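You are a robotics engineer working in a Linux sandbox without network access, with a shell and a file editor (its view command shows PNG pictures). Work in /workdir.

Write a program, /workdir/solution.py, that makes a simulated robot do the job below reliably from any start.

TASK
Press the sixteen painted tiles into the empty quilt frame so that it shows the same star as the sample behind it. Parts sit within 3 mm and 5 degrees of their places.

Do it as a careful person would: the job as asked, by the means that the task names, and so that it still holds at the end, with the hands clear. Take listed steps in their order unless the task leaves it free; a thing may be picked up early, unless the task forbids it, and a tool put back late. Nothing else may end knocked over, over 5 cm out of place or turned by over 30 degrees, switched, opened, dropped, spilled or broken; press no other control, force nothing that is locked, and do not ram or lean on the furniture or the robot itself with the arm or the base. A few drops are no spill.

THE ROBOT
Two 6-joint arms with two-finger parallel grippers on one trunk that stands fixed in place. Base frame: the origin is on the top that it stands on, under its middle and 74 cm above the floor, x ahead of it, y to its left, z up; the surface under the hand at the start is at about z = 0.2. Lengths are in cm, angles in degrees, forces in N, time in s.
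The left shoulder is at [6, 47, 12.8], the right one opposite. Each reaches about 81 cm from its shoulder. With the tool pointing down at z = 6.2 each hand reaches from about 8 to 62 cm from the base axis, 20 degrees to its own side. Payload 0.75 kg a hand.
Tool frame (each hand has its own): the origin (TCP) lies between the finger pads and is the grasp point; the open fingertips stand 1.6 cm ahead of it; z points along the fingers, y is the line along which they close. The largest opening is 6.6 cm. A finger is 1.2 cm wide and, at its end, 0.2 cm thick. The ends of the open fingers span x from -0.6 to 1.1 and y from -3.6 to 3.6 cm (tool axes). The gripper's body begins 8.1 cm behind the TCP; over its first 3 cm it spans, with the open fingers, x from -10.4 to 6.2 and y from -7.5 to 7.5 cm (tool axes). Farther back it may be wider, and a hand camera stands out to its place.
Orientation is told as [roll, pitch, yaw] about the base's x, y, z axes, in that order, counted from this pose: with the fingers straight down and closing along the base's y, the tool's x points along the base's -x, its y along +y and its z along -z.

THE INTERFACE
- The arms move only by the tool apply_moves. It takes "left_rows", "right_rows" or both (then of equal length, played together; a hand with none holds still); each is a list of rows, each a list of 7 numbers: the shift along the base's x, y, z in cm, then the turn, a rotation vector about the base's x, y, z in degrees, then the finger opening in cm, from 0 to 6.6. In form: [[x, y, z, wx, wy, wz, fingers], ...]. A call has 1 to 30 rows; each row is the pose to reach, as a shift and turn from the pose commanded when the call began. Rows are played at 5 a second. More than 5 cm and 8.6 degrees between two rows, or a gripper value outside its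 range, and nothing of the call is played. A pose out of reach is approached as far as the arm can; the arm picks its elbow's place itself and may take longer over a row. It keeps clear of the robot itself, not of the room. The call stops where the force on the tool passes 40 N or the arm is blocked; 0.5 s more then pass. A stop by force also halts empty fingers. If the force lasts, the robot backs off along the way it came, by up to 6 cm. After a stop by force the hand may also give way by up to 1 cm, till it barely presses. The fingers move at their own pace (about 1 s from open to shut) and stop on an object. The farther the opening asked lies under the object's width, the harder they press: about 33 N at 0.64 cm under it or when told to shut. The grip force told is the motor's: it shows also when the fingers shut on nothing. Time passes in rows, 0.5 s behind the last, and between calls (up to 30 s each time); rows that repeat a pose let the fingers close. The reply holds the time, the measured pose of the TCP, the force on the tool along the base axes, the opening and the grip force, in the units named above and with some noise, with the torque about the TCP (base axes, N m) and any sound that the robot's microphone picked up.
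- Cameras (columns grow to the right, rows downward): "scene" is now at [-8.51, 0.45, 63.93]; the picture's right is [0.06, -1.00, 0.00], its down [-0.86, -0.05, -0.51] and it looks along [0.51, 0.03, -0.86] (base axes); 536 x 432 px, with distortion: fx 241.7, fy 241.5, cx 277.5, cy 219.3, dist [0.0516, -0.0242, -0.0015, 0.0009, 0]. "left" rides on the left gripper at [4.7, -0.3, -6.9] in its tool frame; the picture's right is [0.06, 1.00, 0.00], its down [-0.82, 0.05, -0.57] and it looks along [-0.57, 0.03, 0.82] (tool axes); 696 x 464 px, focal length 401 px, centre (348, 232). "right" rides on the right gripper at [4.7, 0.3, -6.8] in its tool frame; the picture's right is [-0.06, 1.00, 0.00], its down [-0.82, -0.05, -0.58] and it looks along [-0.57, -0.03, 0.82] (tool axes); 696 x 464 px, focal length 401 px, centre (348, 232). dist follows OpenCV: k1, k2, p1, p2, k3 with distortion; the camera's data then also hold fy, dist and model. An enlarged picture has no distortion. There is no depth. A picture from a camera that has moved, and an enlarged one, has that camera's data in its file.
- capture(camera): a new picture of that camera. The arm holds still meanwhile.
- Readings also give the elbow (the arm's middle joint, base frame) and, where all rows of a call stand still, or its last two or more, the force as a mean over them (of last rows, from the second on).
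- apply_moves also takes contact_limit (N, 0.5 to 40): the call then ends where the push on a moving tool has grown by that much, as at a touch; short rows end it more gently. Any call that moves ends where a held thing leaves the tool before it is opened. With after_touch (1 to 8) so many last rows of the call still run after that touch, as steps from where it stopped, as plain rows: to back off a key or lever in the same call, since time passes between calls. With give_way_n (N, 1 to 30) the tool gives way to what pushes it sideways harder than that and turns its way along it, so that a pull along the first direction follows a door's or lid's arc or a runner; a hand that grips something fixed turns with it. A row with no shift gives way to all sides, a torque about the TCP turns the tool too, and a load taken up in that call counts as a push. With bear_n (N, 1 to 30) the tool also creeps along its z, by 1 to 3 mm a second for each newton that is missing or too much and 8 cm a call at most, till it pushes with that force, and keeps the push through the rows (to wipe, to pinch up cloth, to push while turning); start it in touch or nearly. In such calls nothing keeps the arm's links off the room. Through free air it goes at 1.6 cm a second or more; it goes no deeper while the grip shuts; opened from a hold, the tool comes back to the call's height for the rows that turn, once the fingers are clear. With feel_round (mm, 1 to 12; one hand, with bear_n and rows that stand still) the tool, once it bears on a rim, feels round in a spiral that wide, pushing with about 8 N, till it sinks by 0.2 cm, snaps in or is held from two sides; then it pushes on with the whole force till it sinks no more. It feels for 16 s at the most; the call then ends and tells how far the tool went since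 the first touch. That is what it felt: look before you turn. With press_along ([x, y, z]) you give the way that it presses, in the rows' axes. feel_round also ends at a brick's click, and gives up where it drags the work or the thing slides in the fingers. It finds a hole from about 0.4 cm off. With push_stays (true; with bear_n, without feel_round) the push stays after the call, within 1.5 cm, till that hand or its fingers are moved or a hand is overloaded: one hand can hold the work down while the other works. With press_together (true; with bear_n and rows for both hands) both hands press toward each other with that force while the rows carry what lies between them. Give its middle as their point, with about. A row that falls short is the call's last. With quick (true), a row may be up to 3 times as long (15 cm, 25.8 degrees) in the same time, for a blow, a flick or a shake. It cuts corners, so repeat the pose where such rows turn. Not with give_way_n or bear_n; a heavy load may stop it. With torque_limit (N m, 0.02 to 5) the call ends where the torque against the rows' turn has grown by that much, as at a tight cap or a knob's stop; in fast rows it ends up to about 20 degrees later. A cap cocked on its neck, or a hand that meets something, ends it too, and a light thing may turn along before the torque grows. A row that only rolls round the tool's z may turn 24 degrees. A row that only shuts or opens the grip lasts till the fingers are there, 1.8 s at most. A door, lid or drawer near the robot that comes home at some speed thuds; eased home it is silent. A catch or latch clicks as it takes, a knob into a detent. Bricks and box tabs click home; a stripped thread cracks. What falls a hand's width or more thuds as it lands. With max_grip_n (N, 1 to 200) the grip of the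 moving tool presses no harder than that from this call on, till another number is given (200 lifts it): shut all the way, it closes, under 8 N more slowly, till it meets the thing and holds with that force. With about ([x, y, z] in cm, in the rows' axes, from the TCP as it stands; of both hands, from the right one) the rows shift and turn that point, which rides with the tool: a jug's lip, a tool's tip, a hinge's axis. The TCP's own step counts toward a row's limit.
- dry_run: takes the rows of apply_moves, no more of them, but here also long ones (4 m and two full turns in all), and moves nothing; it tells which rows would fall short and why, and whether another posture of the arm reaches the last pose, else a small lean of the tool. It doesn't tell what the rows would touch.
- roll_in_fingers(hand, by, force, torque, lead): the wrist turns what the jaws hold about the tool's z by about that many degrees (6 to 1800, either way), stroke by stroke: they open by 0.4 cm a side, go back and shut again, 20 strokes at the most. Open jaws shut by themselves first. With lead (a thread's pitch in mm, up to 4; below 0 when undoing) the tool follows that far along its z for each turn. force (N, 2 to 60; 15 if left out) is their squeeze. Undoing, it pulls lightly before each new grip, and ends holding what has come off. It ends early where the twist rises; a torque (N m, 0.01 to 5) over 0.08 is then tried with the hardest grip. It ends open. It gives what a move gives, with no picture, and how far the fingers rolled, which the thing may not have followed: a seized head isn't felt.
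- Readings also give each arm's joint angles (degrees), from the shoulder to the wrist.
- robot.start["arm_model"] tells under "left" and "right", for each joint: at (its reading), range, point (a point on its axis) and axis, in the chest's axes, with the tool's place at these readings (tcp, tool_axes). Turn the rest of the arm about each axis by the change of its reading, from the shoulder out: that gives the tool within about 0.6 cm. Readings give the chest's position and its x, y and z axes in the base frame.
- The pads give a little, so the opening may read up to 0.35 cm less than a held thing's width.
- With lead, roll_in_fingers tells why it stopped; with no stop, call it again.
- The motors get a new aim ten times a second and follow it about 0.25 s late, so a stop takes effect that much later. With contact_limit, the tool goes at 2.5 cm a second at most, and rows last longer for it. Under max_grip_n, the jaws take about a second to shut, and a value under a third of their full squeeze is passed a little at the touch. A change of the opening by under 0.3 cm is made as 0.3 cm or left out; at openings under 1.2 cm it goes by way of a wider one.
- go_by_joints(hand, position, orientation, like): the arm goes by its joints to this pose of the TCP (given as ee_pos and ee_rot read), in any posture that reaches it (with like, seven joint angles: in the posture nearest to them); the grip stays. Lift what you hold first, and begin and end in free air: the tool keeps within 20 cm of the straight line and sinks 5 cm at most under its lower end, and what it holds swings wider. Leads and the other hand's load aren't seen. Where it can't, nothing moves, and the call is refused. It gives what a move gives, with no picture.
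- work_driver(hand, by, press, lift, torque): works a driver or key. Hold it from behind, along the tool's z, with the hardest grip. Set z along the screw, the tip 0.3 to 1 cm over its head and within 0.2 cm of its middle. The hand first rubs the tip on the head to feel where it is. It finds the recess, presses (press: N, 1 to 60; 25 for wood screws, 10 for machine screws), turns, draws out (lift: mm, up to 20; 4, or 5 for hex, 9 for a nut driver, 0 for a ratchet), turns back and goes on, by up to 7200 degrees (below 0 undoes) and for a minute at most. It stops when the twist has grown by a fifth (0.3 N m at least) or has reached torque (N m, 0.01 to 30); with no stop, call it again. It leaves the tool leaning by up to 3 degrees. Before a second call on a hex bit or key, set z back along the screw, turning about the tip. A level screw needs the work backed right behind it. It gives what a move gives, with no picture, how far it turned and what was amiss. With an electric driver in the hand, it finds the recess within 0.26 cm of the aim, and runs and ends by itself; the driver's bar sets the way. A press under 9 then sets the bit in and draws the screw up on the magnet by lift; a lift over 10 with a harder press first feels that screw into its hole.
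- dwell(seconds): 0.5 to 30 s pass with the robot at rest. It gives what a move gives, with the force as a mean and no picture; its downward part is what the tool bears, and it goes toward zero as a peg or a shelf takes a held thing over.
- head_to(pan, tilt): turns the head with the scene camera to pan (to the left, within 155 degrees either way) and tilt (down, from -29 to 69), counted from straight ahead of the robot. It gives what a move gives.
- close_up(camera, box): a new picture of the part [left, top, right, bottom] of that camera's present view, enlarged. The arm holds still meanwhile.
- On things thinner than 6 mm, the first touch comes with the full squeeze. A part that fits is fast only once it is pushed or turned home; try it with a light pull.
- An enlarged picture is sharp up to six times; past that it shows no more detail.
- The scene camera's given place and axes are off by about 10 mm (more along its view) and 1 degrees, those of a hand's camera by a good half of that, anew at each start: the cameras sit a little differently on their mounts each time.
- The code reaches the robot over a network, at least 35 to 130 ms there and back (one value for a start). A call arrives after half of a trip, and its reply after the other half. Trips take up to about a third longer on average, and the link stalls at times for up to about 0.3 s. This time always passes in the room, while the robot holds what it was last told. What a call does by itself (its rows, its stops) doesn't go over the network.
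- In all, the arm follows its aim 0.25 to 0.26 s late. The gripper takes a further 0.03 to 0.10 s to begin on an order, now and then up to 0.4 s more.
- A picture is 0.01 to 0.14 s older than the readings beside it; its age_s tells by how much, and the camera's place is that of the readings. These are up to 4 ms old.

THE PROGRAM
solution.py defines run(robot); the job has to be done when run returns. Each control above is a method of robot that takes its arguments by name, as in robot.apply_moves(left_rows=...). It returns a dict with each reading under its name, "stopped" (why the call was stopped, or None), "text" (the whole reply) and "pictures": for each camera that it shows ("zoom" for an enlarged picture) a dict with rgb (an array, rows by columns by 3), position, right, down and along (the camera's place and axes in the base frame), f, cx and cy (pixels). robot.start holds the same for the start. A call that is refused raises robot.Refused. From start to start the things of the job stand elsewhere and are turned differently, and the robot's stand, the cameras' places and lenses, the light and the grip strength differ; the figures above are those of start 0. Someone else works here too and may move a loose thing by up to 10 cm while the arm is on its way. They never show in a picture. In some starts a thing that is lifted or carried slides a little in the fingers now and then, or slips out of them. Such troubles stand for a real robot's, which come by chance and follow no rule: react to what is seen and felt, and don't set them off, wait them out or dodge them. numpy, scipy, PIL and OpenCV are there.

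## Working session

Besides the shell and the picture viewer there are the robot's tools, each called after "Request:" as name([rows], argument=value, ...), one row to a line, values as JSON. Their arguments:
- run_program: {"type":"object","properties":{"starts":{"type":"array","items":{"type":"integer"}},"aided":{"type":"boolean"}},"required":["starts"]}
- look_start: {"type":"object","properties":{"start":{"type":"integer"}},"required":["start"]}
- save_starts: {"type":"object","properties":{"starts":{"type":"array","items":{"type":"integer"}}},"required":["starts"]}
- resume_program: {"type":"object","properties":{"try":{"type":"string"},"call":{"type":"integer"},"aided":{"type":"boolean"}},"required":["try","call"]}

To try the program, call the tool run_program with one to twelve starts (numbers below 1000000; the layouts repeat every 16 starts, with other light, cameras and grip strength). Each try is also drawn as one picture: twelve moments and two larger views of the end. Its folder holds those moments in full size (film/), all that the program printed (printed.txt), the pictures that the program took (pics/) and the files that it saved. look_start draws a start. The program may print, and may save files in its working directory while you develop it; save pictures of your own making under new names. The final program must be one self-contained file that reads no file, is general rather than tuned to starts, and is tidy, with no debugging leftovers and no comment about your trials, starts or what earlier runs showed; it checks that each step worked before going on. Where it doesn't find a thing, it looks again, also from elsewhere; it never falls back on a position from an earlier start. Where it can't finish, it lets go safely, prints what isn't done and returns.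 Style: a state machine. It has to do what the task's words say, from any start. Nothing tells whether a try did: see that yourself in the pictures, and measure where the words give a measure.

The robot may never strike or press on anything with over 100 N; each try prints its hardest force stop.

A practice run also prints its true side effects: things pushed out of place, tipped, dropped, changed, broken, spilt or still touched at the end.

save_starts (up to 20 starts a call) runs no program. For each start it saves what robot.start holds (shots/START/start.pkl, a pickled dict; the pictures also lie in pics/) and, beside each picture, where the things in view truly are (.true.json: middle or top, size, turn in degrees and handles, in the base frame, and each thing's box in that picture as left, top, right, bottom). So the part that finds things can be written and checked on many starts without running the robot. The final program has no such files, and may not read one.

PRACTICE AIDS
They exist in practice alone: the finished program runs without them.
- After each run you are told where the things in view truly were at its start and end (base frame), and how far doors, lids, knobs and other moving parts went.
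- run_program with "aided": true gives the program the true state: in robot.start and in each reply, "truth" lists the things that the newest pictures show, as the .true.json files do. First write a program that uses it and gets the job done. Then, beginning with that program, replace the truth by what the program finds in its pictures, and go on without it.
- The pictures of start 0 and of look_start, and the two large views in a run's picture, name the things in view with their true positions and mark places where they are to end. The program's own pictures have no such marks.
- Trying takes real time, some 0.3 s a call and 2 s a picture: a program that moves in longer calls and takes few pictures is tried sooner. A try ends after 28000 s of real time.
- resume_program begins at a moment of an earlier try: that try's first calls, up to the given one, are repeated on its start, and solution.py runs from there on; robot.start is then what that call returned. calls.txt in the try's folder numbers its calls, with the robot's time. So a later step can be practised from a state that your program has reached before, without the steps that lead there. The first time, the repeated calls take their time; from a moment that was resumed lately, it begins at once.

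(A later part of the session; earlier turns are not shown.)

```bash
        return self.rim() @ bottom @ shift(z=THICK) @ inverse(self.held)

    def rim(self):
        return self.job.target @ shift(z=DEPTH - THICK)

    def underside(self):
        """The pose of the held tile's underside in the axes of the pocket's rim."""
        return inverse(self.rim()) @ self.arm.pose @ self.held @ shift(z=-THICK)

    def entry_corners(self):
        """The corners with which the tile can go in first, those that bend the elbow most at the front."""
        arm, options = self.arm, []
        for corner in box_points((-1, -1, 0), (1, 1, 0), (2, 2, 1)):
            poses = [self.tilted(corner, 0, 0, tilt) for tilt in (TILT, 0)]
            if all(within_limits(arm.model.joints(pose)) and self.table.hand_gap(arm, pose) > 0 for pose in poses):
                options.append((arm.model.joints(poses[0])[ELBOW], corner))
        return [corner for _, corner in sorted(options, key=lambda option: -option[0])]

    def insert(self):
        """Dip one corner into the pocket, slide it against both walls, then level the tile and push it down."""
        arm = self.arm
        corners = self.entry_corners()[:2]
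        corner = corners[(self.tries - 1) // 2 % len(corners)]

        def low_corner():
            """How far the low corner is from each wall, and its height over the rim."""
            point = apply(self.underside(), corner * TILE / 2)
            return (TILE / 2 - point * corner) * np.abs(corner), point[2]

        arm.settle(self.tilted(corner, -0.4, 0.5, TILT), 0.25)
        depth = DIP
        for _ in range(3):
            arm.glide(self.tilted(corner, -0.4, -depth, TILT), 0.25, touching=True)
            if low_corner()[1] < -0.35:
                break
            depth += 0.25
        push = 0.25 * np.abs(corner)
        for _ in range(3):
            depth += 0.15
            arm.glide(self.tilted(corner, push, -depth, TILT), 0.15, touching=True)
            short, height = low_corner()
            if short.max() < 0.15 or height > -0.15:
                break
            push += np.where(short > 0.15, short + 0.1, 0)
        if short.max() < 0.25 and short.min() > -0.25 and height < -0.15:
            arm.follow([arm.model.joints(self.tilted(corner, push, -depth - 0.7 * share, TILT * (1 - share)))
                        for share in np.linspace(0, 1, 9)[1:]], touching=True)
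            arm.glide(self.tilted(corner, 0, -depth - 0.9, 0), 0.15, touching=True)
            place = self.underside()[:3, 3]
            if place[2] < -0.3 and np.abs(place[:2]).max() < 0.25:
                return State.RELEASE
        arm.relax()
        arm.glide(shift(z=1.2) @ arm.pose, 0.25)
        return State.CARRY

    def set_down(self):
        """Lower the tile till it rests on the table."""
        pose = self.job.target @ inverse(self.held)
        self.arm.settle(shift(z=1) @ pose, 0.4)
        for depth in (0.3, 0.7, 1.1):
            self.arm.glide(shift(z=-depth) @ pose, 0.3, touching=True)
            if self.arm.pose[2, 3] > pose[2, 3] - depth + 0.25 and self.arm.pose[2, 3] < pose[2, 3] + 0.25:
                break
        return State.RELEASE

    def release(self):
        """Let go, rise and see how the tile lies."""
        job, arm = self.job, self.arm
        arm.relax()
        job.tile.pose, self.held = job.target, None
        arm.set_fingers(RELEASE_OPENING)
        arm.rise(4.0)
        view = arm.look()
        if job.cell is not None:
            self.sight_frame(view)
        if not self.sight_tile(view):
            return State.SURVEY
        return State.PRESS if job.cell is not None and self.table.pocket_under(job.tile) == job.cell else State.PLAN

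    def press(self):
        """Press the tile home with the shut fingertips and feel how high its face stands."""
        job, arm, table = self.job, self.arm, self.table
        self.presses[job.cell] += 1
        touch = job.target @ shift(z=GRIP_DEPTH) @ job.grasp
        self.travel(arm, shift(z=2.5) @ touch, SHUT)
        arm.glide(shift(z=0.6) @ touch)
        arm.glide(shift(z=-1.4) @ touch, 0.3, touching=True)
        height = arm.pose[2, 3] - touch[2, 3]
        arm.relax()
        arm.rise(3.0)
        if abs(height) < 0.3:
            table.filled.add(job.cell)
            table.loose.remove(job.tile)
            self.idle_surveys = 0
        return State.PLAN

    def recover(self):
        """After a stop: go on with a tile that is still held, or else look at everything again."""
        arm = self.arm
        self.fresh = False
        if self.held is not None and arm.holding:
            self.tries += 1
            return State.CARRY
        if self.held is None and self.job is not None:
            self.table.setbacks.append(self.job.tile.pose @ self.job.grasp)
        self.held = None
        arm.rise(max(0.5, 9 - arm.pose[2, 3]))
        return State.SURVEY

    def finish(self):
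        """Put down what is still held, clear the hands away and say what is left undone."""
        try:
            if self.held is not None and self.arm.holding:
                self.divert()
                self.lift_clear(self.arm)
                self.travel(self.arm, self.above(self.job.target))
                self.set_down()
                self.arm.relax()
                self.arm.set_fingers(RELEASE_OPENING)
            self.held = None
            for arm in self.arms:
                self.park(arm)
        except (Interrupted, self.robot.Refused) as trouble:
            print(f"The hands could not be cleared away: {trouble}")
        if self.table.pattern is None:
            print("Not done: the frame or the sample could not be made out.")
        elif self.table.open_cells():
            names = ", ".join(f"row {row + 1} column {column + 1}" for row, column in self.table.open_cells())
            print(f"Not done: no tile is home in {names} (counted from the far left).")
        else:
            print("All sixteen tiles are home and match the sample.")
        return State.DONE


def run(robot):
    Quilter(robot).run()
E
cat > dev/trace.py <<'E'


import time as _time
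np.set_printoptions(precision=2,suppress=True,linewidth=200)
_F=open('trace.txt','w',buffering=1); _U=spread_of(DEG,1); _S={'t':0,'n':0,'p':0}
def _log(*a): print(*a,file=_F)
class _Spy:
    def __init__(s,r): s.r=r; s.start=r.start; s.Refused=r.Refused
    def __getattr__(s,n):
        def f(**k):
            _S['n']+=1
            try: out=getattr(s.r,n)(**k)
            except s.r.Refused as e: _log('   REFUSED',n,e); raise
            if out.get('time'): _S['t']=out['time']
            if out.get('stopped'): _log('   STOPPED',out['stopped'])
            for l in out.get('text','').split('\n'):
                if n=='apply_moves' and not l.startswith(('left_','right_','chest','head','time','right joints','left joints','stops so far')): _log('   TEXT',l[:200])
            _S['last']=out
            return out
        return f
def _wrap(cls,name,after):
    old=getattr(cls,name)
    def new(self,*a,**k):
        r=old(self,*a,**k); after(self,r,*a,**k); return r
    setattr(cls,name,new)
def _state(name):
    old=getattr(Quilter,name)
    def new(self):
        _log(f'{name.upper()} t={_S["t"]:.0f} call={_S["n"]}'); self._in=name; t=_time.process_time()
        try: r=old(self)
        except Interrupted as e: _log('   INTERRUPTED',e); raise
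        T=self.table; j=self.job
        if name=='survey':
            _log('  frame',T.frame is not None and to_vector(T.frame)/_U,'board',T.board is not None and to_vector(T.board)/_U,'filled',len(T.filled),'doubts',dict(self.doubts))
            _log('  loose',len(T.loose),' '.join(f'{x.colour[0]}({x.place[0]:.0f},{x.place[1]:.0f},{x.place[2]:.1f}|{x.support:.1f})' for x in T.loose))
        if name=='calibrate': _log('  friction',self.arm.friction/DEG,'offsets',self.arm.model.state[:6]/DEG)
        if name=='plan' and j: _log(f'  job {j.arm.name} {j.tile.colour} {j.tile.place} -> {j.cell or j.target[:3,3]} lean {180-slope(j.grasp)/DEG:.0f} effort {T.effort(j.arm,j.tile.pose@j.grasp,j.tile):.1f}+{T.effort(j.arm,j.target@j.grasp,j.tile):.1f} cpu {_time.process_time()-t:.1f}')
        if name=='release' and j.cell: _log('  lies',to_vector(inverse(j.target)@j.tile.pose)/_U)
        return r
    setattr(Quilter,name,new)
for _s in State:
    if _s is not State.DONE: _state(_s.name.lower())
_ff=fit_frame
def fit_frame(view,guess,*a,**k):
    f=_ff(view,guess,*a,**k); _S['ff']=(f.support,f.count,to_vector(inverse(guess)@f.pose)/_U); return f
_wrap(Quilter,'sight_frame',lambda s,r,*a,**k:_log('  frame',r,round(_S['ff'][0],2),*_S['ff'][1:]))
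_fn=find_near_tiles
def find_near_tiles(view,camera,hidden,exp):
    r=_fn(view,camera,hidden,exp)
    near=[t for t in r if np.linalg.norm(t.place-exp.place)<3]
    _log('  tiles',len(r),*[f'{t.support:.2f} {to_vector(inverse(exp.pose)@t.pose)/_U} z={t.place[2]:.2f}' for t in near]); return r
_wrap(Quilter,'sight_held',lambda s,r,*a:_log('  held',r,to_vector(s.job.grasp@s.held)/_U,s.arm.width))
_Q=[]
def _moved(arm,r,path,opening=None,touching=False):
    q=_Q[0]
    if q._in=='insert' and q.held is not None: _log('    ',to_vector(q.underside())/_U)
    elif q._in=='press' and touching: _log('     press',round((arm.pose-q.job.target@shift(z=GRIP_DEPTH)@q.job.grasp)[2,3],2),_S['last'][arm.name+'_contact_force'])
    else:
        e=(arm.pose-arm.model.pose(path[-1]))[:3,3]
        if np.linalg.norm(e)>.5: _log('     miss',e,len(path))
_wrap(Arm,'follow',_moved)
def run(robot):
    _Q.append(Quilter(_Spy(robot))); _Q[0].run()
E
cat > dev/build.sh <<'E'
#!/bin/bash
cd /workdir; cat src/[a-z]_*.py $1 > solution.py; python3 -m py_compile solution.py
E
dev/build.sh dev/trace.py; sed -i 's/\[a-y\]/[a-z]/' dev/lib.py; python3 -m pyflakes solution.py 2>&1 | head
```

```text
python3.13: No module named pyflakes
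```

Request:
run_program(starts=[0])

```text
start 0: the program ran to its end; ended at 860 s after 478 calls; force stops 0; side effects: none; picture: runs/013_start0/film.png
truly, at the start (base frame, cm): green and cream tile middle [15.5, 12.4, 1.0], turned -68.0 degrees; green and cream tile middle [25.3, -36.3, 1.0], turned -96.0 degrees; green and cream tile middle [41.4, 32.9, 1.0], turned 66.0 degrees; green and cream tile middle [32.0, 31.7, 1.0], turned -90.0 degrees; red and cream tile middle [22.6, -25.7, 1.0], turned -41.0 degrees; red and cream tile middle [41.3, -18.5, 1.0], turned -17.0 degrees; red and cream tile middle [20.1, 27.7, 1.0], turned -114.0 degrees; red and cream tile middle [28.8, 19.3, 1.0], turned -170.0 degrees; red and cream tile middle [35.7, 43.4, 1.0], turned -62.0 degrees; red and cream tile middle [46.3, 23.5, 1.0], turned 143.0 degrees; red and cream tile middle [42.4, -33.7, 1.0], turned 178.0 degrees; red and cream tile middle [32.7, -18.9, 1.0], turned 164.0 degrees; blue and yellow tile middle [33.9, -28.9, 1.0], turned 84.0 degrees; blue and yellow tile middle [28.2, 39.7, 1.0], turned -81.0 degrees; blue and yellow tile middle [49.7, -23.0, 1.0], turned -56.0 degrees; blue and yellow tile middle [20.5, -15.8, 1.0], turned 50.0 degrees
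truly, at the end (base frame, cm): green and cream tile middle [26.4, -6.6, 1.9], turned 0.0 degrees; green and cream tile middle [45.6, -6.6, 1.9], turned 90.0 degrees; green and cream tile middle [45.6, 12.5, 1.9], turned 180.0 degrees; green and cream tile middle [26.5, 12.5, 1.9], turned -90.0 degrees; red and cream tile middle [32.8, -6.6, 1.9], turned -90.0 degrees; red and cream tile middle [26.4, -0.2, 1.9], turned 90.0 degrees; red and cream tile middle [32.8, 12.5, 1.9], turned 0.0 degrees; red and cream tile middle [39.2, 12.5, 1.9], turned 90.0 degrees; red and cream tile middle [45.6, 6.2, 1.9], turned -90.0 degrees; red and cream tile middle [26.4, 6.2, 1.9], turned -180.0 degrees; red and cream tile middle [45.6, -0.2, 1.9], turned 0.0 degrees; red and cream tile middle [39.2, -6.6, 1.9], turned -180.0 degrees; blue and yellow tile middle [32.8, 6.2, 1.9], turned 180.0 degrees; blue and yellow tile middle [39.2, 6.1, 1.9], turned 90.0 degrees; blue and yellow tile middle [32.8, -0.2, 1.9], turned -90.0 degrees; blue and yellow tile middle [39.2, -0.2, 1.9], turned 0.0 degrees
All sixteen tiles are home and match the sample.
```

```bash
cd /workdir; ls; ls runs | tail -5; wc -l src/*.py; cat runs/013_start0/trace.txt | head -150
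```

```text
__pycache__
dev
pics
runs
shots
solution.py
src
start0
009_start0
010_start0
011_start0
012_start0
013_start0
  118 src/a_geometry.py
  136 src/b_edges.py
   96 src/c_models.py
  251 src/d_tiles.py
  228 src/e_arm.py
  225 src/f_table.py
  469 src/z_run.py
 1523 total
SURVEY t=0 call=0
     miss [-0.15  0.12  0.76] 19
  frame [ 0.    0.    0.21 36.66  2.81  1.55] board [ -7.17 -63.71  -8.94  63.75  -3.68  14.1 ] filled 0 doubts {}
  loose 16 r(43,-34,1.9|1.0) g(42,33,1.9|1.0) g(33,32,1.9|1.0) r(21,28,1.9|1.0) b(29,40,1.9|0.9) r(29,19,1.9|0.9) r(36,43,1.9|0.9) b(21,-16,1.9|0.9) g(16,12,1.9|0.9) r(23,-26,1.9|0.9) g(26,-37,1.9|0.9) b(35,-29,1.9|0.9) r(47,23,1.9|0.9) r(33,-19,1.9|0.9) r(42,-19,1.9|0.9) b(51,-23,1.9|0.8)
CALIBRATE t=9 call=8
     miss [-0.12  0.27 -0.68] 16
  frame True 0.29 154 [-0.49  1.48 -0.72  1.3  -0.28 -0.59]
  frame True 0.99 412 [-0.75  0.45 -0.01 -0.17 -0.16  0.1 ]
  frame True 1.0 398 [ 0.02 -0.07 -0.01 -0.01 -0.02  0.06]
  friction [0.21 0.81 0.35 0.26 0.16 0.32] offsets [-0.01  0.05  0.14  0.53 -1.29 -0.1 ]
CALIBRATE t=37 call=21
     miss [ 0.05 -0.37 -0.82] 18
  frame True 0.11 53 [-2.48  0.54  0.43 -0.1   0.76 -0.54]
  frame True 1.0 495 [-0.63 -0.28 -0.02  0.13 -0.22 -0.01]
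  frame True 1.0 396 [ 0.16 -0.16  0.01  0.07  0.1   0.04]
  friction [0.39 0.9  0.55 0.13 0.06 0.34] offsets [-0.49 -0.14 -0.42  2.65 -1.7   0.22]
PLAN t=69 call=35
  job right red [ 33.38 -19.18   1.91] -> (1, 3) lean 0 effort 0.0+0.0 cpu 0.3
APPROACH t=69 call=35
  tiles 1 0.97 [-0.05  1.23 -0.09 -0.06 -0.04  0.11] z=2.02
GRIP t=72 call=37
  tiles 1 0.90 [-0.06  0.82  0.18  0.04  0.01 -0.1 ] z=1.92
CARRY t=80 call=43
  held True [-0.18  0.51 -0.34  0.02  0.13  0.13] 4.47
  frame True 1.0 202 [ 0.09 -0.03 -0.04  0.02 -0.04  0.04]
INSERT t=85 call=46
     [ 6.22 -5.81  0.11  0.32  0.23  0.73]
     [ 6.44 -6.87  0.05  0.4   0.4   1.01]
     [ 6.41 -6.2   0.11  0.06  0.23  0.07]
     [ 7.22 -7.19  0.04  0.01  0.01  0.04]
     [ 0.93 -0.69  0.13 -0.03 -0.04 -0.54]
     [ 0.63 -0.3   0.25  0.01  0.03 -0.62]
RELEASE t=96 call=52
  frame True 1.0 329 [-0.    0.01 -0.03 -0.   -0.03 -0.01]
  tiles 1 0.98 [-0.2   0.59  0.29 -0.03  0.01 -0.  ] z=2.79
  lies [-0.2   0.59  0.29 -0.03  0.01 -0.  ]
PRESS t=100 call=56
     press 0.04 [0.4, 2.2, 18.0]
PLAN t=109 call=61
  job right red [ 23.33 -26.08   1.92] -> (2, 3) lean 0 effort 0.0+0.0 cpu 0.3
APPROACH t=109 call=61
     miss [-0.03  0.04  0.99] 12
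  tiles 2 0.96 [-0.65 -0.5  -0.49 -0.   -0.2   0.06] z=1.97
GRIP t=113 call=63
  tiles 1 0.98 [-0.79  0.25 -0.01  0.02  0.01 -0.06] z=1.92
CARRY t=121 call=69
     miss [-0.03 -0.19 -0.76] 12
  held True [ 0.53  0.43  0.05  0.06  0.   -0.04] 4.47
  frame True 0.89 183 [-0.02 -0.05 -0.07  0.04  0.02 -0.01]
INSERT t=126 call=72
     [-6.15 -6.04 -0.09  0.38 -0.22  0.73]
     [-6.45 -6.36 -0.03  0.36 -0.34  0.97]
     [-6.57 -6.64 -0.11  0.26 -0.45  0.2 ]
     [-6.67 -6.74 -0.14  0.27 -0.45  0.11]
     [-7.06 -7.07  0.27 -0.    0.02 -0.07]
     [-0.39 -1.18  0.2   0.06  0.   -0.6 ]
     [ 0.   -0.68  0.33  0.06 -0.01 -0.61]
RELEASE t=138 call=79
  frame True 0.92 298 [ 0.06 -0.02  0.02 -0.01  0.01 -0.01]
  tiles 2 1.00 [-0.88  0.2  -0.1  -0.04  0.01 -0.01] z=2.78
  lies [-0.88  0.2  -0.1  -0.04  0.01 -0.01]
PRESS t=143 call=83
     press 0.06 [0.5, -0.3, 19.4]
PLAN t=152 call=88
  job right red [ 42.05 -18.71   1.92] -> (3, 2) lean 0 effort 0.0+0.0 cpu 0.3
APPROACH t=152 call=88
  tiles 2 0.95 [-0.34  0.18  0.27 -0.   -0.09 -0.  ] z=1.92
GRIP t=157 call=90
  tiles 2 0.94 [-0.52  0.38  0.09  0.02  0.02 -0.  ] z=1.92
CARRY t=166 call=97
  held True [ 0.06  0.27 -0.42  0.05  0.01 -0.03] 4.47
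  frame True 1.0 160 [-0.05 -0.04  0.01 -0.   -0.03  0.01]
INSERT t=174 call=100
     [ 6.67  5.99  0.48 -0.34  0.36  0.78]
     [ 6.3   6.52 -0.21 -0.3   0.4   0.12]
     [ 6.77  7.23 -0.15  0.02  0.01  0.03]
     [ 0.46  1.14 -0.17  0.01  0.   -0.6 ]
     [ 0.17  1.04 -0.06 -0.06  0.04 -0.62]
RELEASE t=184 call=105
  frame True 0.99 192 [ 0.04  0.01  0.02  0.   -0.01 -0.01]
  tiles 1 0.97 [-0.59  0.36  0.12 -0.03  0.01 -0.02] z=2.77
  lies [-0.59  0.36  0.12 -0.03  0.01 -0.02]
PRESS t=188 call=109
     press 0.06 [-0.4, -3.1, 18.6]
PLAN t=197 call=114
  job right green [ 26.07 -36.65   1.91] -> (0, 3) lean 10 effort 0.0+0.2 cpu 0.3
APPROACH t=197 call=114
     miss [-0.29  0.17  1.01] 16
  tiles 1 0.79 [ 0.19  0.67 -0.35  0.08  0.03  0.13] z=2.03
GRIP t=202 call=116
  tiles 1 0.99 [ 0.06  0.72  0.07 -0.01  0.01 -0.02] z=2.02
CARRY t=210 call=122
     miss [-0.02 -0.18 -1.18] 35
  held True [-0.38  1.   -0.31  0.01 -0.06 -0.04] 4.47
  frame True 0.96 135 [ 0.04  0.04 -0.01 -0.    0.08  0.03]
INSERT t=221 call=126
     [ 6.12  5.87  0.34 -0.34  0.32  0.52]
     [ 6.61  6.79 -0.33 -0.33  0.48  1.06]
     [ 6.82  6.71 -0.01 -0.25  0.47  0.16]
     [ 7.12  7.21  0.44 -0.02 -0.06  0.01]
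     [ 0.43  0.8   0.31 -0.   -0.04 -0.59]
     [ 0.03  0.4   0.08 -0.04  0.   -0.66]
RELEASE t=233 call=132
  frame True 0.98 213 [ 0.07  0.05  0.02  0.01 -0.01 -0.02]
  tiles 2 1.00 [-0.43  0.81 -0.01 -0.04  0.03 -0.03] z=2.76
  lies [-0.43  0.81 -0.01 -0.04  0.03 -0.03]
PRESS t=237 call=136
     press 0.03 [0.3, 0.1, 15.4]
PLAN t=246 call=141
  job right blue [ 21.21 -16.03   1.9 ] -> (1, 2) lean 10 effort 0.0+0.4 cpu 0.2
APPROACH t=246 call=141
     miss [0.11 0.02 1.07] 49
  tiles 1 0.84 [-3.93  4.88 -0.01 -0.05 -0.09  0.32] z=2.23
GRIP t=258 call=144
  tiles 1 0.87 [ 2.09 -2.93 -0.19  0.03  0.04 -0.16] z=2.07
CARRY t=267 call=150
     miss [ 0.04  0.05 -0.83] 11
  held True [-0.13  0.7  -0.33  0.01 -0.03  0.01] 4.47
  frame True 0.94 132 [-0.   -0.02 -0.02 -0.02  0.01 -0.01]
INSERT t=272 call=153
     [-6.15  6.04 -0.13 -0.28 -0.16  0.55]
     [-6.49  6.59 -0.13 -0.49 -0.5   1.06]
     [-6.67  6.61 -0.04 -0.34 -0.3   0.11]
     [-7.07  7.1  -0.14  0.01 -0.01 -0.07]
     [-1.14  0.99 -0.35  0.02 -0.01 -0.55]
     [-0.64  0.51 -0.23 -0.02 -0.06 -0.63]
RELEASE t=283 call=159
  frame True 0.92 176 [-0.06 -0.01  0.04 -0.03 -0.01 -0.03]
  tiles 2 0.78 [-0.14  0.57  0.18 -0.03 -0.05 -0.02] z=2.77
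  lies [-0.14  0.57  0.18 -0.03 -0.05 -0.02]
PRESS t=288 call=163
     press 0.05 [3.7, 3.1, 15.4]
PLAN t=296 call=168
  job right blue [ 50.46 -23.11   1.96] -> (2, 2) lean 0 effort 0.8+0.3 cpu 0.2
APPROACH t=296 call=168
  tiles 2 0.96 [-0.88 -0.19 -0.01 -0.15 -0.02  0.05] z=2.01
GRIP t=308 call=171
  tiles 1 0.94 [-0.56  0.49  0.01 -0.    0.01 -0.  ] z=2.01
CARRY t=316 call=177
  held True [-0.64  0.7  -0.38  0.02  0.    0.29] 4.47
  frame True 0.86 144 [ 0.06  0.08  0.17  0.07 -0.01  0.02]
INSERT t=322 call=180
     [-6.4  -6.11 -0.22  0.41 -0.21  0.79]
     [-6.31 -6.51 -0.25  0.32 -0.38  0.97]
     [-6.72 -6.75  0.25  0.35 -0.36  0.17]
     [-7.01 -7.23  0.02 -0.03  0.03  0.02]
     [-0.65 -1.01 -0.11 -0.07  0.06 -0.48]
     [-0.26 -0.71 -0.07 -0.01  0.02 -0.5 ]
RELEASE t=333 call=186
  frame True 0.91 204 [ 0.06 -0.01 -0.04 -0.05 -0.02  0.01]
```

```bash
cd /workdir; cat src/z_run.py
```

```text
# ---------------------------------------------------------------- the state machine

HEAD_POSES = [(0, 55), (0, 62), (12, 50), (-12, 50)]
PARKING = [(25, 47, 25), (30, 50, 34)]
TILT = 6.5 * DEG
DIP = TILE * np.sin(TILT)
MOST_STEPS, MOST_SURVEYS, MOST_RECOVERIES = 700, 30, 20


class State(Enum):
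    SURVEY = auto()
    CALIBRATE = auto()
    PLAN = auto()
    APPROACH = auto()
    GRIP = auto()
    CARRY = auto()
    INSERT = auto()
    SET_DOWN = auto()
    RELEASE = auto()
    PRESS = auto()
    RECOVER = auto()
    FINISH = auto()
    DONE = auto()


class Quilter:
    """The job as a state machine: each state has a method of its name, which returns the next state."""

    def __init__(self, robot):
        self.robot = robot
        self.arms = [Arm(robot, "left"), Arm(robot, "right")]
        self.table = Table()
        self.uncalibrated = list(self.arms)
        self.mount = np.eye(4)
        self.job = self.held = None
        self.tries = self.surveys = self.idle_surveys = self.recoveries = 0
        self.fresh = False
        self.presses, self.doubts = Counter(), Counter()

    def run(self):
        state = State.SURVEY
        for step in itertools.count():
            if state is State.DONE:
                return
            if step == MOST_STEPS:
                state = State.FINISH
            try:
                state = getattr(self, state.name.lower())()
            except (Interrupted, self.robot.Refused):
                self.recoveries += 1
                state = State.RECOVER if self.recoveries < MOST_RECOVERIES and step < MOST_STEPS else State.FINISH

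    # ------------------------------------------------------------ moving

    def travel(self, arm, pose, opening=None):
        arm.follow(self.table.route(arm, pose), opening)

    def lift_clear(self, arm):
        """Raise the fingertips, or the tile between them, above everything on the table."""
        carried = arm is self.arm and self.held is not None
        lowest = apply(arm.pose @ self.held, tile_corners())[:, 2].min() if carried else apply(arm.pose, TIP)[2]
        height = self.table.clear_height(self.job.tile if carried else None) - lowest
        if height > 0.5:
            arm.rise(height)

    def park(self, arm, choice=0):
        pose = rigid(TOOL_DOWN, np.multiply(PARKING[choice % len(PARKING)], (1, arm.side, 1)))
        if apart(arm.pose, pose)[0] > 4:
            self.lift_clear(arm)
            self.travel(arm, pose, OPEN)

    def take_over(self, arm):
        """Let one arm work, with the other out of its way."""
        for other in self.arms:
            if other is not arm:
                self.park(other)
        self.arm = arm
        self.lift_clear(arm)

    def above(self, target):
        """The pose at which the held tile is carried over a target."""
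        height = self.table.clear_height(self.job.tile) + THICK - target[2, 3]
        return shift(z=height) @ target @ inverse(self.held)

    # ------------------------------------------------------------ looking

    def enlarge(self, view, low, high):
        """An enlarged scene picture of a box in the base frame."""
        pixels = view.project(apply(inverse(view.pose), box_points(low, high, (2, 2, 2))))
        box = np.clip([pixels.min(0), pixels.max(0)], 0, view.rgb.shape[1::-1])
        return View(self.robot.close_up(camera="scene", box=[int(v) for v in box.ravel()])["pictures"]["zoom"])

    def place_scene_camera(self, view):
        """Find the frame, or correct the scene camera's place by it. Tells whether the frame is known."""
        table = self.table
        camera = view.pose @ self.mount
        guess = search_frame(view, camera) if table.frame is None else table.frame
        if guess is not None:
            fit = fit_frame(view, inverse(camera) @ guess, spread_of(1.5 * DEG, 1.5), 1.0, CELLS,
                            tiles=table.seated_poses())
            if fit.support > 0.65 and fit.count > 100:
                if table.frame is None:
                    seen = camera @ fit.pose
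                    table.frame = rigid(rot_z(heading(seen)), (*seen[:2, 3], FRAME_TOP))
                self.mount = inverse(view.pose) @ table.frame @ inverse(fit.pose)
        return table.frame is not None

    def sort_tiles(self, tiles, eye):
        """Sort the tiles that the scene camera saw into those that are home and the loose ones."""
        table = self.table

        def at_height(tile, height):
            place = eye + (tile.place - eye) * (eye[2] - height) / (eye[2] - tile.place[2])
            return Tile(tile.colour, rigid(tile.pose[:3, :3], place), tile.support)

        table.loose, confirmed = [], set()
        for tile in tiles:
            seated = at_height(tile, FRAME_TOP + THICK - DEPTH)
            cell = table.pocket_under(seated)
            if cell in table.filled:
                confirmed.add(cell)
            elif cell is not None:
                table.loose.append(seated)
            elif table.over_frame(seated.place, 1):
                table.loose.append(at_height(tile, FRAME_TOP + THICK))
            else:
                table.loose.append(tile)
        for cell in table.filled - confirmed:
            place = table.seat(cell)[:3, 3]
            covered = [tile for tile in table.loose if 1 < np.linalg.norm((tile.place - place)[:2]) < 6.5]
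            if not covered:
                table.loose = [tile for tile in table.loose if np.linalg.norm((tile.place - place)[:2]) > 1]
                self.doubts[cell] += 1
                if self.doubts[cell] == 1:
                    table.filled.remove(cell)
                    table.loose.append(Tile(table.pattern[cell][0], table.seat(cell)))

    def sight_frame(self, view, guesses=(np.zeros(3),), reach=0.6, bodies=()):
        """Correct the arm's model by the frame in its camera's picture. Tells whether the frame showed."""
        arm, table = self.arm, self.table
        bodies = arm.fingers() + list(bodies) + [
            apply(inverse(arm.camera) @ tile.pose, tile_corners()) for tile in table.loose
            if self.held is None or tile is not self.job.tile]
        fit = max((fit_frame(view, inverse(arm.camera) @ table.frame @ rigid(place=guess),
                             spread_of(3 * reach * DEG, 1.5 * reach), reach, CELLS, bodies, table.seated_poses())
                   for guess in guesses), key=lambda fit: fit.count * fit.support)
        if fit.support < 0.6 or fit.count < 40:
            return False
        arm.model.learn(arm.q, table.frame, inverse(arm.tool_in_camera) @ fit.pose, fit.covariance)
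        return True

    def sight_tile(self, view):
        """Update the job's tile and its neighbours from a hand's picture. Tells whether it is there."""
        arm, table, tile = self.arm, self.table, self.job.tile
        seen = [other for other in find_near_tiles(view, arm.camera, view.mask(arm.fingers(), 3), tile)
                if 0.5 < other.place[2] < 6.5 and not table.on_sample(arm.camera[:3, 3], other.place)]
        found = False
        for other in seen:
            if slope(other.pose) < 5 * DEG and other.place[2] < THICK + 0.6:
                other.pose = rigid(rot_z(heading(other.pose)), other.place)
            known = min(table.loose, key=lambda known: np.linalg.norm(known.place - other.place))
            if known.colour == other.colour and np.linalg.norm((known.place - other.place)[:2]) < 2.5:
                if known is tile or np.linalg.norm(other.place - tile.place) < 10:
                    known.pose = other.pose
                found |= known is tile
            elif not table.over_frame(other.place) and other.support > 0.7:
                table.loose.append(other)
        return found

    def sight_held(self, view):
        """Measure how the tile sits in the fingers. Tells whether it showed."""
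        arm = self.arm
        hidden, guess = view.mask(arm.fingers()), arm.tool_in_camera @ self.held
        fit = fit_tile(view, guess, spread_of(5 * DEG, 0.5), 0.5, self.job.tile.colour, hidden)
        for lean, ahead in itertools.product((0, -15, 15, -30, 30), (0, -0.8, 0.8)):
            if fit.support > 0.7:
                break
            slid = rigid(rot_y(lean * DEG), TIP + (ahead, 0, 0)) @ rigid(place=-TIP) @ self.held
            other = fit_tile(view, arm.tool_in_camera @ slid, spread_of(10 * DEG, 0.8), 0.7,
                             self.job.tile.colour, hidden)
            fit = max(fit, other, key=lambda fit: fit.support)
        if fit.support > 0.5:
            self.held = inverse(arm.tool_in_camera) @ fit.pose
        return fit.support > 0.5

    def viewpoints(self, arm):
        """Poses from which a hand's camera sees the frame from different sides."""
        centre = self.table.frame[:3, 3]
        outward = unit((centre - arm.linkage.shoulder) * (1, 1, 0))
        for turn, height in ((0, 15), (-65, 11), (65, 11), (-30, 13), (30, 13), (0, 10)):
            yaw = rot_z(np.arctan2(outward[1], outward[0]) + turn * DEG)
            place = centre - 0.7 * height * yaw[:, 0] + height * UP
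            poses = (rigid(yaw @ TOOL_DOWN, place - back * outward) for back in range(0, 30, 2))
            pose = next((pose for pose in poses if self.table.hand_gap(arm, pose) > 6
                         and arm.model.joints(pose)[ELBOW] > 45 * DEG), None)
            if pose is not None:
                yield pose

    # ------------------------------------------------------------ the states

    def survey(self):
        """With the arms aside, find the frame, read the sample and map the tiles."""
        table = self.table
        if self.surveys >= MOST_SURVEYS or self.idle_surveys > len(HEAD_POSES):
            return State.FINISH
        for arm in self.arms:
            self.park(arm, self.idle_surveys)
        pan, tilt = HEAD_POSES[self.idle_surveys % len(HEAD_POSES)]
        self.surveys += 1
        self.idle_surveys += 1
        self.robot.head_to(pan=pan, tilt=tilt)
        whole = View(self.robot.capture(camera="scene")["pictures"]["scene"])
        views = [self.enlarge(whole, (8, -28, 0), (62, 28, 0))]
        if not self.place_scene_camera(views[0]):
            return State.SURVEY
        camera = views[0].pose @ self.mount
        if table.pattern is None:
            x, y = table.frame[:2, 3]
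            sample = read_sample(self.enlarge(whole, (x + 15, y - 30, 0), (x + 40, y + 30, 30)), camera, table.frame)
            if sample is None:
                return State.SURVEY
            table.pattern, table.board = sample
        views += [self.enlarge(whole, (2, 8 * side, 0), (62, 60 * side, 0)) for side in (1, -1)]
        tiles = distinct([tile for view in views for tile in find_tiles(view, camera)])
        self.sort_tiles([tile for tile in tiles if not table.on_sample(camera[:3, 3], tile.place)], camera[:3, 3])
        self.fresh = True
        return State.CALIBRATE if self.uncalibrated else State.PLAN

    def calibrate(self):
        """Learn an arm's friction, where its fingers are in its camera, and where that camera truly is."""
        arm = self.uncalibrated[0]
        self.take_over(arm)
        sightings = 0
        for index, pose in enumerate(self.viewpoints(arm)):
            self.travel(arm, pose, OPEN)
            if index == 1:
                arm.measure_friction()
            view = arm.look()
            if arm.tool_in_camera is None:
                fit = fit_fingers(view, inverse(view.pose) @ arm.reading, arm.width)
                if fit.support < 0.5:
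                    continue
                arm.tool_in_camera = fit.pose
            guesses = box_points((-2.4, -2.4, 0), (2.4, 2.4, 0), (3, 3, 1)) if not sightings else np.zeros((1, 3))
            sightings += self.sight_frame(view, guesses, 1.2)
            if sightings == 3:
                break
        if sightings < 2:
            return State.SURVEY
        self.uncalibrated.remove(arm)
        return State.CALIBRATE if self.uncalibrated else State.PLAN

    def plan(self):
        """Choose the next move; when none is left, look once more before ending."""
        table = self.table
        self.job = table.next_job(self.arms, self.arm) if table.open_cells() and table.loose else None
        if self.job is not None:
            self.fresh, self.tries = False, 0
            return State.APPROACH
        return State.FINISH if self.fresh and not table.open_cells() else State.SURVEY

    def approach(self):
        """Go above the tile and make sure that it is there and that the fingers have room."""
        job, table = self.job, self.table
        self.take_over(job.arm)
        height = max(HOVER, table.clear_height() - apply(job.tile.pose @ job.grasp, TIP)[2])
        self.travel(job.arm, shift(z=height) @ job.tile.pose @ job.grasp, APPROACH_OPENING)
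        view = job.arm.look()
        if table.over_frame(job.tile.place):
            self.sight_frame(view)
        if not self.sight_tile(view):
            table.setbacks.append(job.tile.pose @ job.grasp)
            return State.SURVEY
        if job.cell is not None and table.pocket_under(job.tile) == job.cell and self.presses[job.cell] < 3:
            return State.PRESS
        if np.isinf(table.effort(job.arm, job.tile.pose @ job.grasp, job.tile)):
            return State.PLAN
        return State.GRIP

    def grip(self):
        """Look again from just above the tile, go down round it and shut the fingers."""
        job, arm, table = self.job, self.arm, self.table
        pose = job.tile.pose @ job.grasp
        self.travel(arm, shift(z=arm.pose[2, 3] - pose[2, 3]) @ pose)
        arm.glide(shift(z=2.2) @ pose)
        if not self.sight_tile(arm.look()) or apart(pose, job.tile.pose @ job.grasp)[0] > 1:
            table.setbacks.append(pose)
            return State.SURVEY
        pose = job.tile.pose @ job.grasp
        arm.settle(shift(z=1.5) @ pose, 0.25)
        if arm.settle(pose, 0.2, pace=0.4):
            self.held = inverse(arm.pose) @ job.tile.pose
            arm.set_fingers(SHUT)
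            if abs(arm.width - TILE) < 0.4:
                return State.CARRY
            self.held = None
            arm.set_fingers(APPROACH_OPENING)
        table.setbacks.append(pose)
        return State.SURVEY

    def carry(self):
        """Take the tile above its target and measure both, the tile in the fingers and the frame."""
        job, arm, table = self.job, self.arm, self.table
        self.lift_clear(arm)
        self.travel(arm, self.above(job.target))
        view = arm.look()
        if not arm.holding:
            return State.RECOVER
        shown = self.sight_held(view)
        if job.cell is None:
            return State.SET_DOWN
        self.sight_frame(view, bodies=[apply(arm.tool_in_camera @ self.held, tile_corners())])
        self.tries += 1
        too_deep = apply(inverse(self.held), TIP)[2] < -1.5
        if self.tries <= 5 and not too_deep and self.entry_corners():
            return State.INSERT if shown else State.CARRY
        table.setbacks.append(job.target @ job.grasp)
        return self.divert()

    def divert(self):
        """Make a free spot the held tile's target, so that it can be gripped anew."""
        job, arm, table = self.job, self.arm, self.table
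        spots = [rigid(rot_z(turn), place) for place in table.free_spots(job.tile) for turn in np.arange(8) * 45 * DEG]
        job.cell, job.target = None, min(spots, key=lambda spot: 0.1 * apart(spot, job.target)[0]
                                         + table.effort(arm, spot @ inverse(self.held), job.tile))
        return State.CARRY

    def tilted(self, corner, push, height, tilt):
        """The tool's pose with the tile tilted to one corner, which is pushed outward and at a height over the rim."""
        turn = Rotation.from_rotvec(np.cross(UP, corner) * tilt).as_matrix()
        point = corner * TILE / 2
        bottom = rigid(turn, point + push * corner + height * UP - turn @ point)
        return self.rim() @ bottom @ shift(z=THICK) @ inverse(self.held)

    def rim(self):
        return self.job.target @ shift(z=DEPTH - THICK)

    def underside(self):
        """The pose of the held tile's underside in the axes of the pocket's rim."""
        return inverse(self.rim()) @ self.arm.pose @ self.held @ shift(z=-THICK)

    def entry_corners(self):
        """The corners with which the tile can go in first, those that bend the elbow most at the front."""
        arm, options = self.arm, []
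        for corner in box_points((-1, -1, 0), (1, 1, 0), (2, 2, 1)):
            poses = [self.tilted(corner, 0, 0, tilt) for tilt in (TILT, 0)]
            if all(within_limits(arm.model.joints(pose)) and self.table.hand_gap(arm, pose) > 0 for pose in poses):
                options.append((arm.model.joints(poses[0])[ELBOW], corner))
        return [corner for _, corner in sorted(options, key=lambda option: -option[0])]

    def insert(self):
        """Dip one corner into the pocket, slide it against both walls, then level the tile and push it down."""
        arm = self.arm
        corners = self.entry_corners()[:2]
        corner = corners[(self.tries - 1) // 2 % len(corners)]

        def low_corner():
            """How far the low corner is from each wall, and its height over the rim."""
            point = apply(self.underside(), corner * TILE / 2)
            return (TILE / 2 - point * corner) * np.abs(corner), point[2]

        arm.settle(self.tilted(corner, -0.4, 0.5, TILT), 0.25)
        depth = DIP
        for _ in range(3):
            arm.glide(self.tilted(corner, -0.4, -depth, TILT), 0.25, touching=True)
            if low_corner()[1] < -0.35:
                break
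            depth += 0.25
        push = 0.25 * np.abs(corner)
        for _ in range(3):
            depth += 0.15
            arm.glide(self.tilted(corner, push, -depth, TILT), 0.15, touching=True)
            short, height = low_corner()
            if short.max() < 0.15 or height > -0.15:
                break
            push += np.where(short > 0.15, short + 0.1, 0)
        if short.max() < 0.25 and short.min() > -0.25 and height < -0.15:
            arm.follow([arm.model.joints(self.tilted(corner, push, -depth - 0.7 * share, TILT * (1 - share)))
                        for share in np.linspace(0, 1, 9)[1:]], touching=True)
            arm.glide(self.tilted(corner, 0, -depth - 0.9, 0), 0.15, touching=True)
            place = self.underside()[:3, 3]
            if place[2] < -0.3 and np.abs(place[:2]).max() < 0.25:
                return State.RELEASE
        arm.relax()
        arm.glide(shift(z=1.2) @ arm.pose, 0.25)
        return State.CARRY

    def set_down(self):
        """Lower the tile till it rests on the table."""
        pose = self.job.target @ inverse(self.held)
        self.arm.settle(shift(z=1) @ pose, 0.4)
        for depth in (0.3, 0.7, 1.1):
            self.arm.glide(shift(z=-depth) @ pose, 0.3, touching=True)
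            if self.arm.pose[2, 3] > pose[2, 3] - depth + 0.25 and self.arm.pose[2, 3] < pose[2, 3] + 0.25:
                break
        return State.RELEASE

    def release(self):
        """Let go, rise and see how the tile lies."""
        job, arm = self.job, self.arm
        arm.relax()
        job.tile.pose, self.held = job.target, None
        arm.set_fingers(RELEASE_OPENING)
        arm.rise(4.0)
        view = arm.look()
        if job.cell is not None:
            self.sight_frame(view)
        if not self.sight_tile(view):
            return State.SURVEY
        return State.PRESS if job.cell is not None and self.table.pocket_under(job.tile) == job.cell else State.PLAN

    def press(self):
        """Press the tile home with the shut fingertips and feel how high its face stands."""
        job, arm, table = self.job, self.arm, self.table
        self.presses[job.cell] += 1
        touch = job.target @ shift(z=GRIP_DEPTH) @ job.grasp
        self.travel(arm, shift(z=2.5) @ touch, SHUT)
        arm.glide(shift(z=0.6) @ touch)
        arm.glide(shift(z=-1.4) @ touch, 0.3, touching=True)
        height = arm.pose[2, 3] - touch[2, 3]
        arm.relax()
        arm.rise(3.0)
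        if abs(height) < 0.3:
            table.filled.add(job.cell)
            table.loose.remove(job.tile)
            self.idle_surveys = 0
        return State.PLAN

    def recover(self):
        """After a stop: go on with a tile that is still held, or else look at everything again."""
        arm = self.arm
        self.fresh = False
        if self.held is not None and arm.holding:
            self.tries += 1
            return State.CARRY
        if self.held is None and self.job is not None:
            self.table.setbacks.append(self.job.tile.pose @ self.job.grasp)
        self.held = None
        arm.rise(max(0.5, 9 - arm.pose[2, 3]))
        return State.SURVEY

    def finish(self):
        """Put down what is still held, clear the hands away and say what is left undone."""
        try:
            if self.held is not None and self.arm.holding:
                self.divert()
                self.lift_clear(self.arm)
                self.travel(self.arm, self.above(self.job.target))
                self.set_down()
                self.arm.relax()
                self.arm.set_fingers(RELEASE_OPENING)
            self.held = None
            for arm in self.arms:
                self.park(arm)
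        except (Interrupted, self.robot.Refused) as trouble:
            print(f"The hands could not be cleared away: {trouble}")
        if self.table.pattern is None:
            print("Not done: the frame or the sample could not be made out.")
        elif self.table.open_cells():
            names = ", ".join(f"row {row + 1} column {column + 1}" for row, column in self.table.open_cells())
            print(f"Not done: no tile is home in {names} (counted from the far left).")
        else:
            print("All sixteen tiles are home and match the sample.")
        return State.DONE


def run(robot):
    Quilter(robot).run()
```

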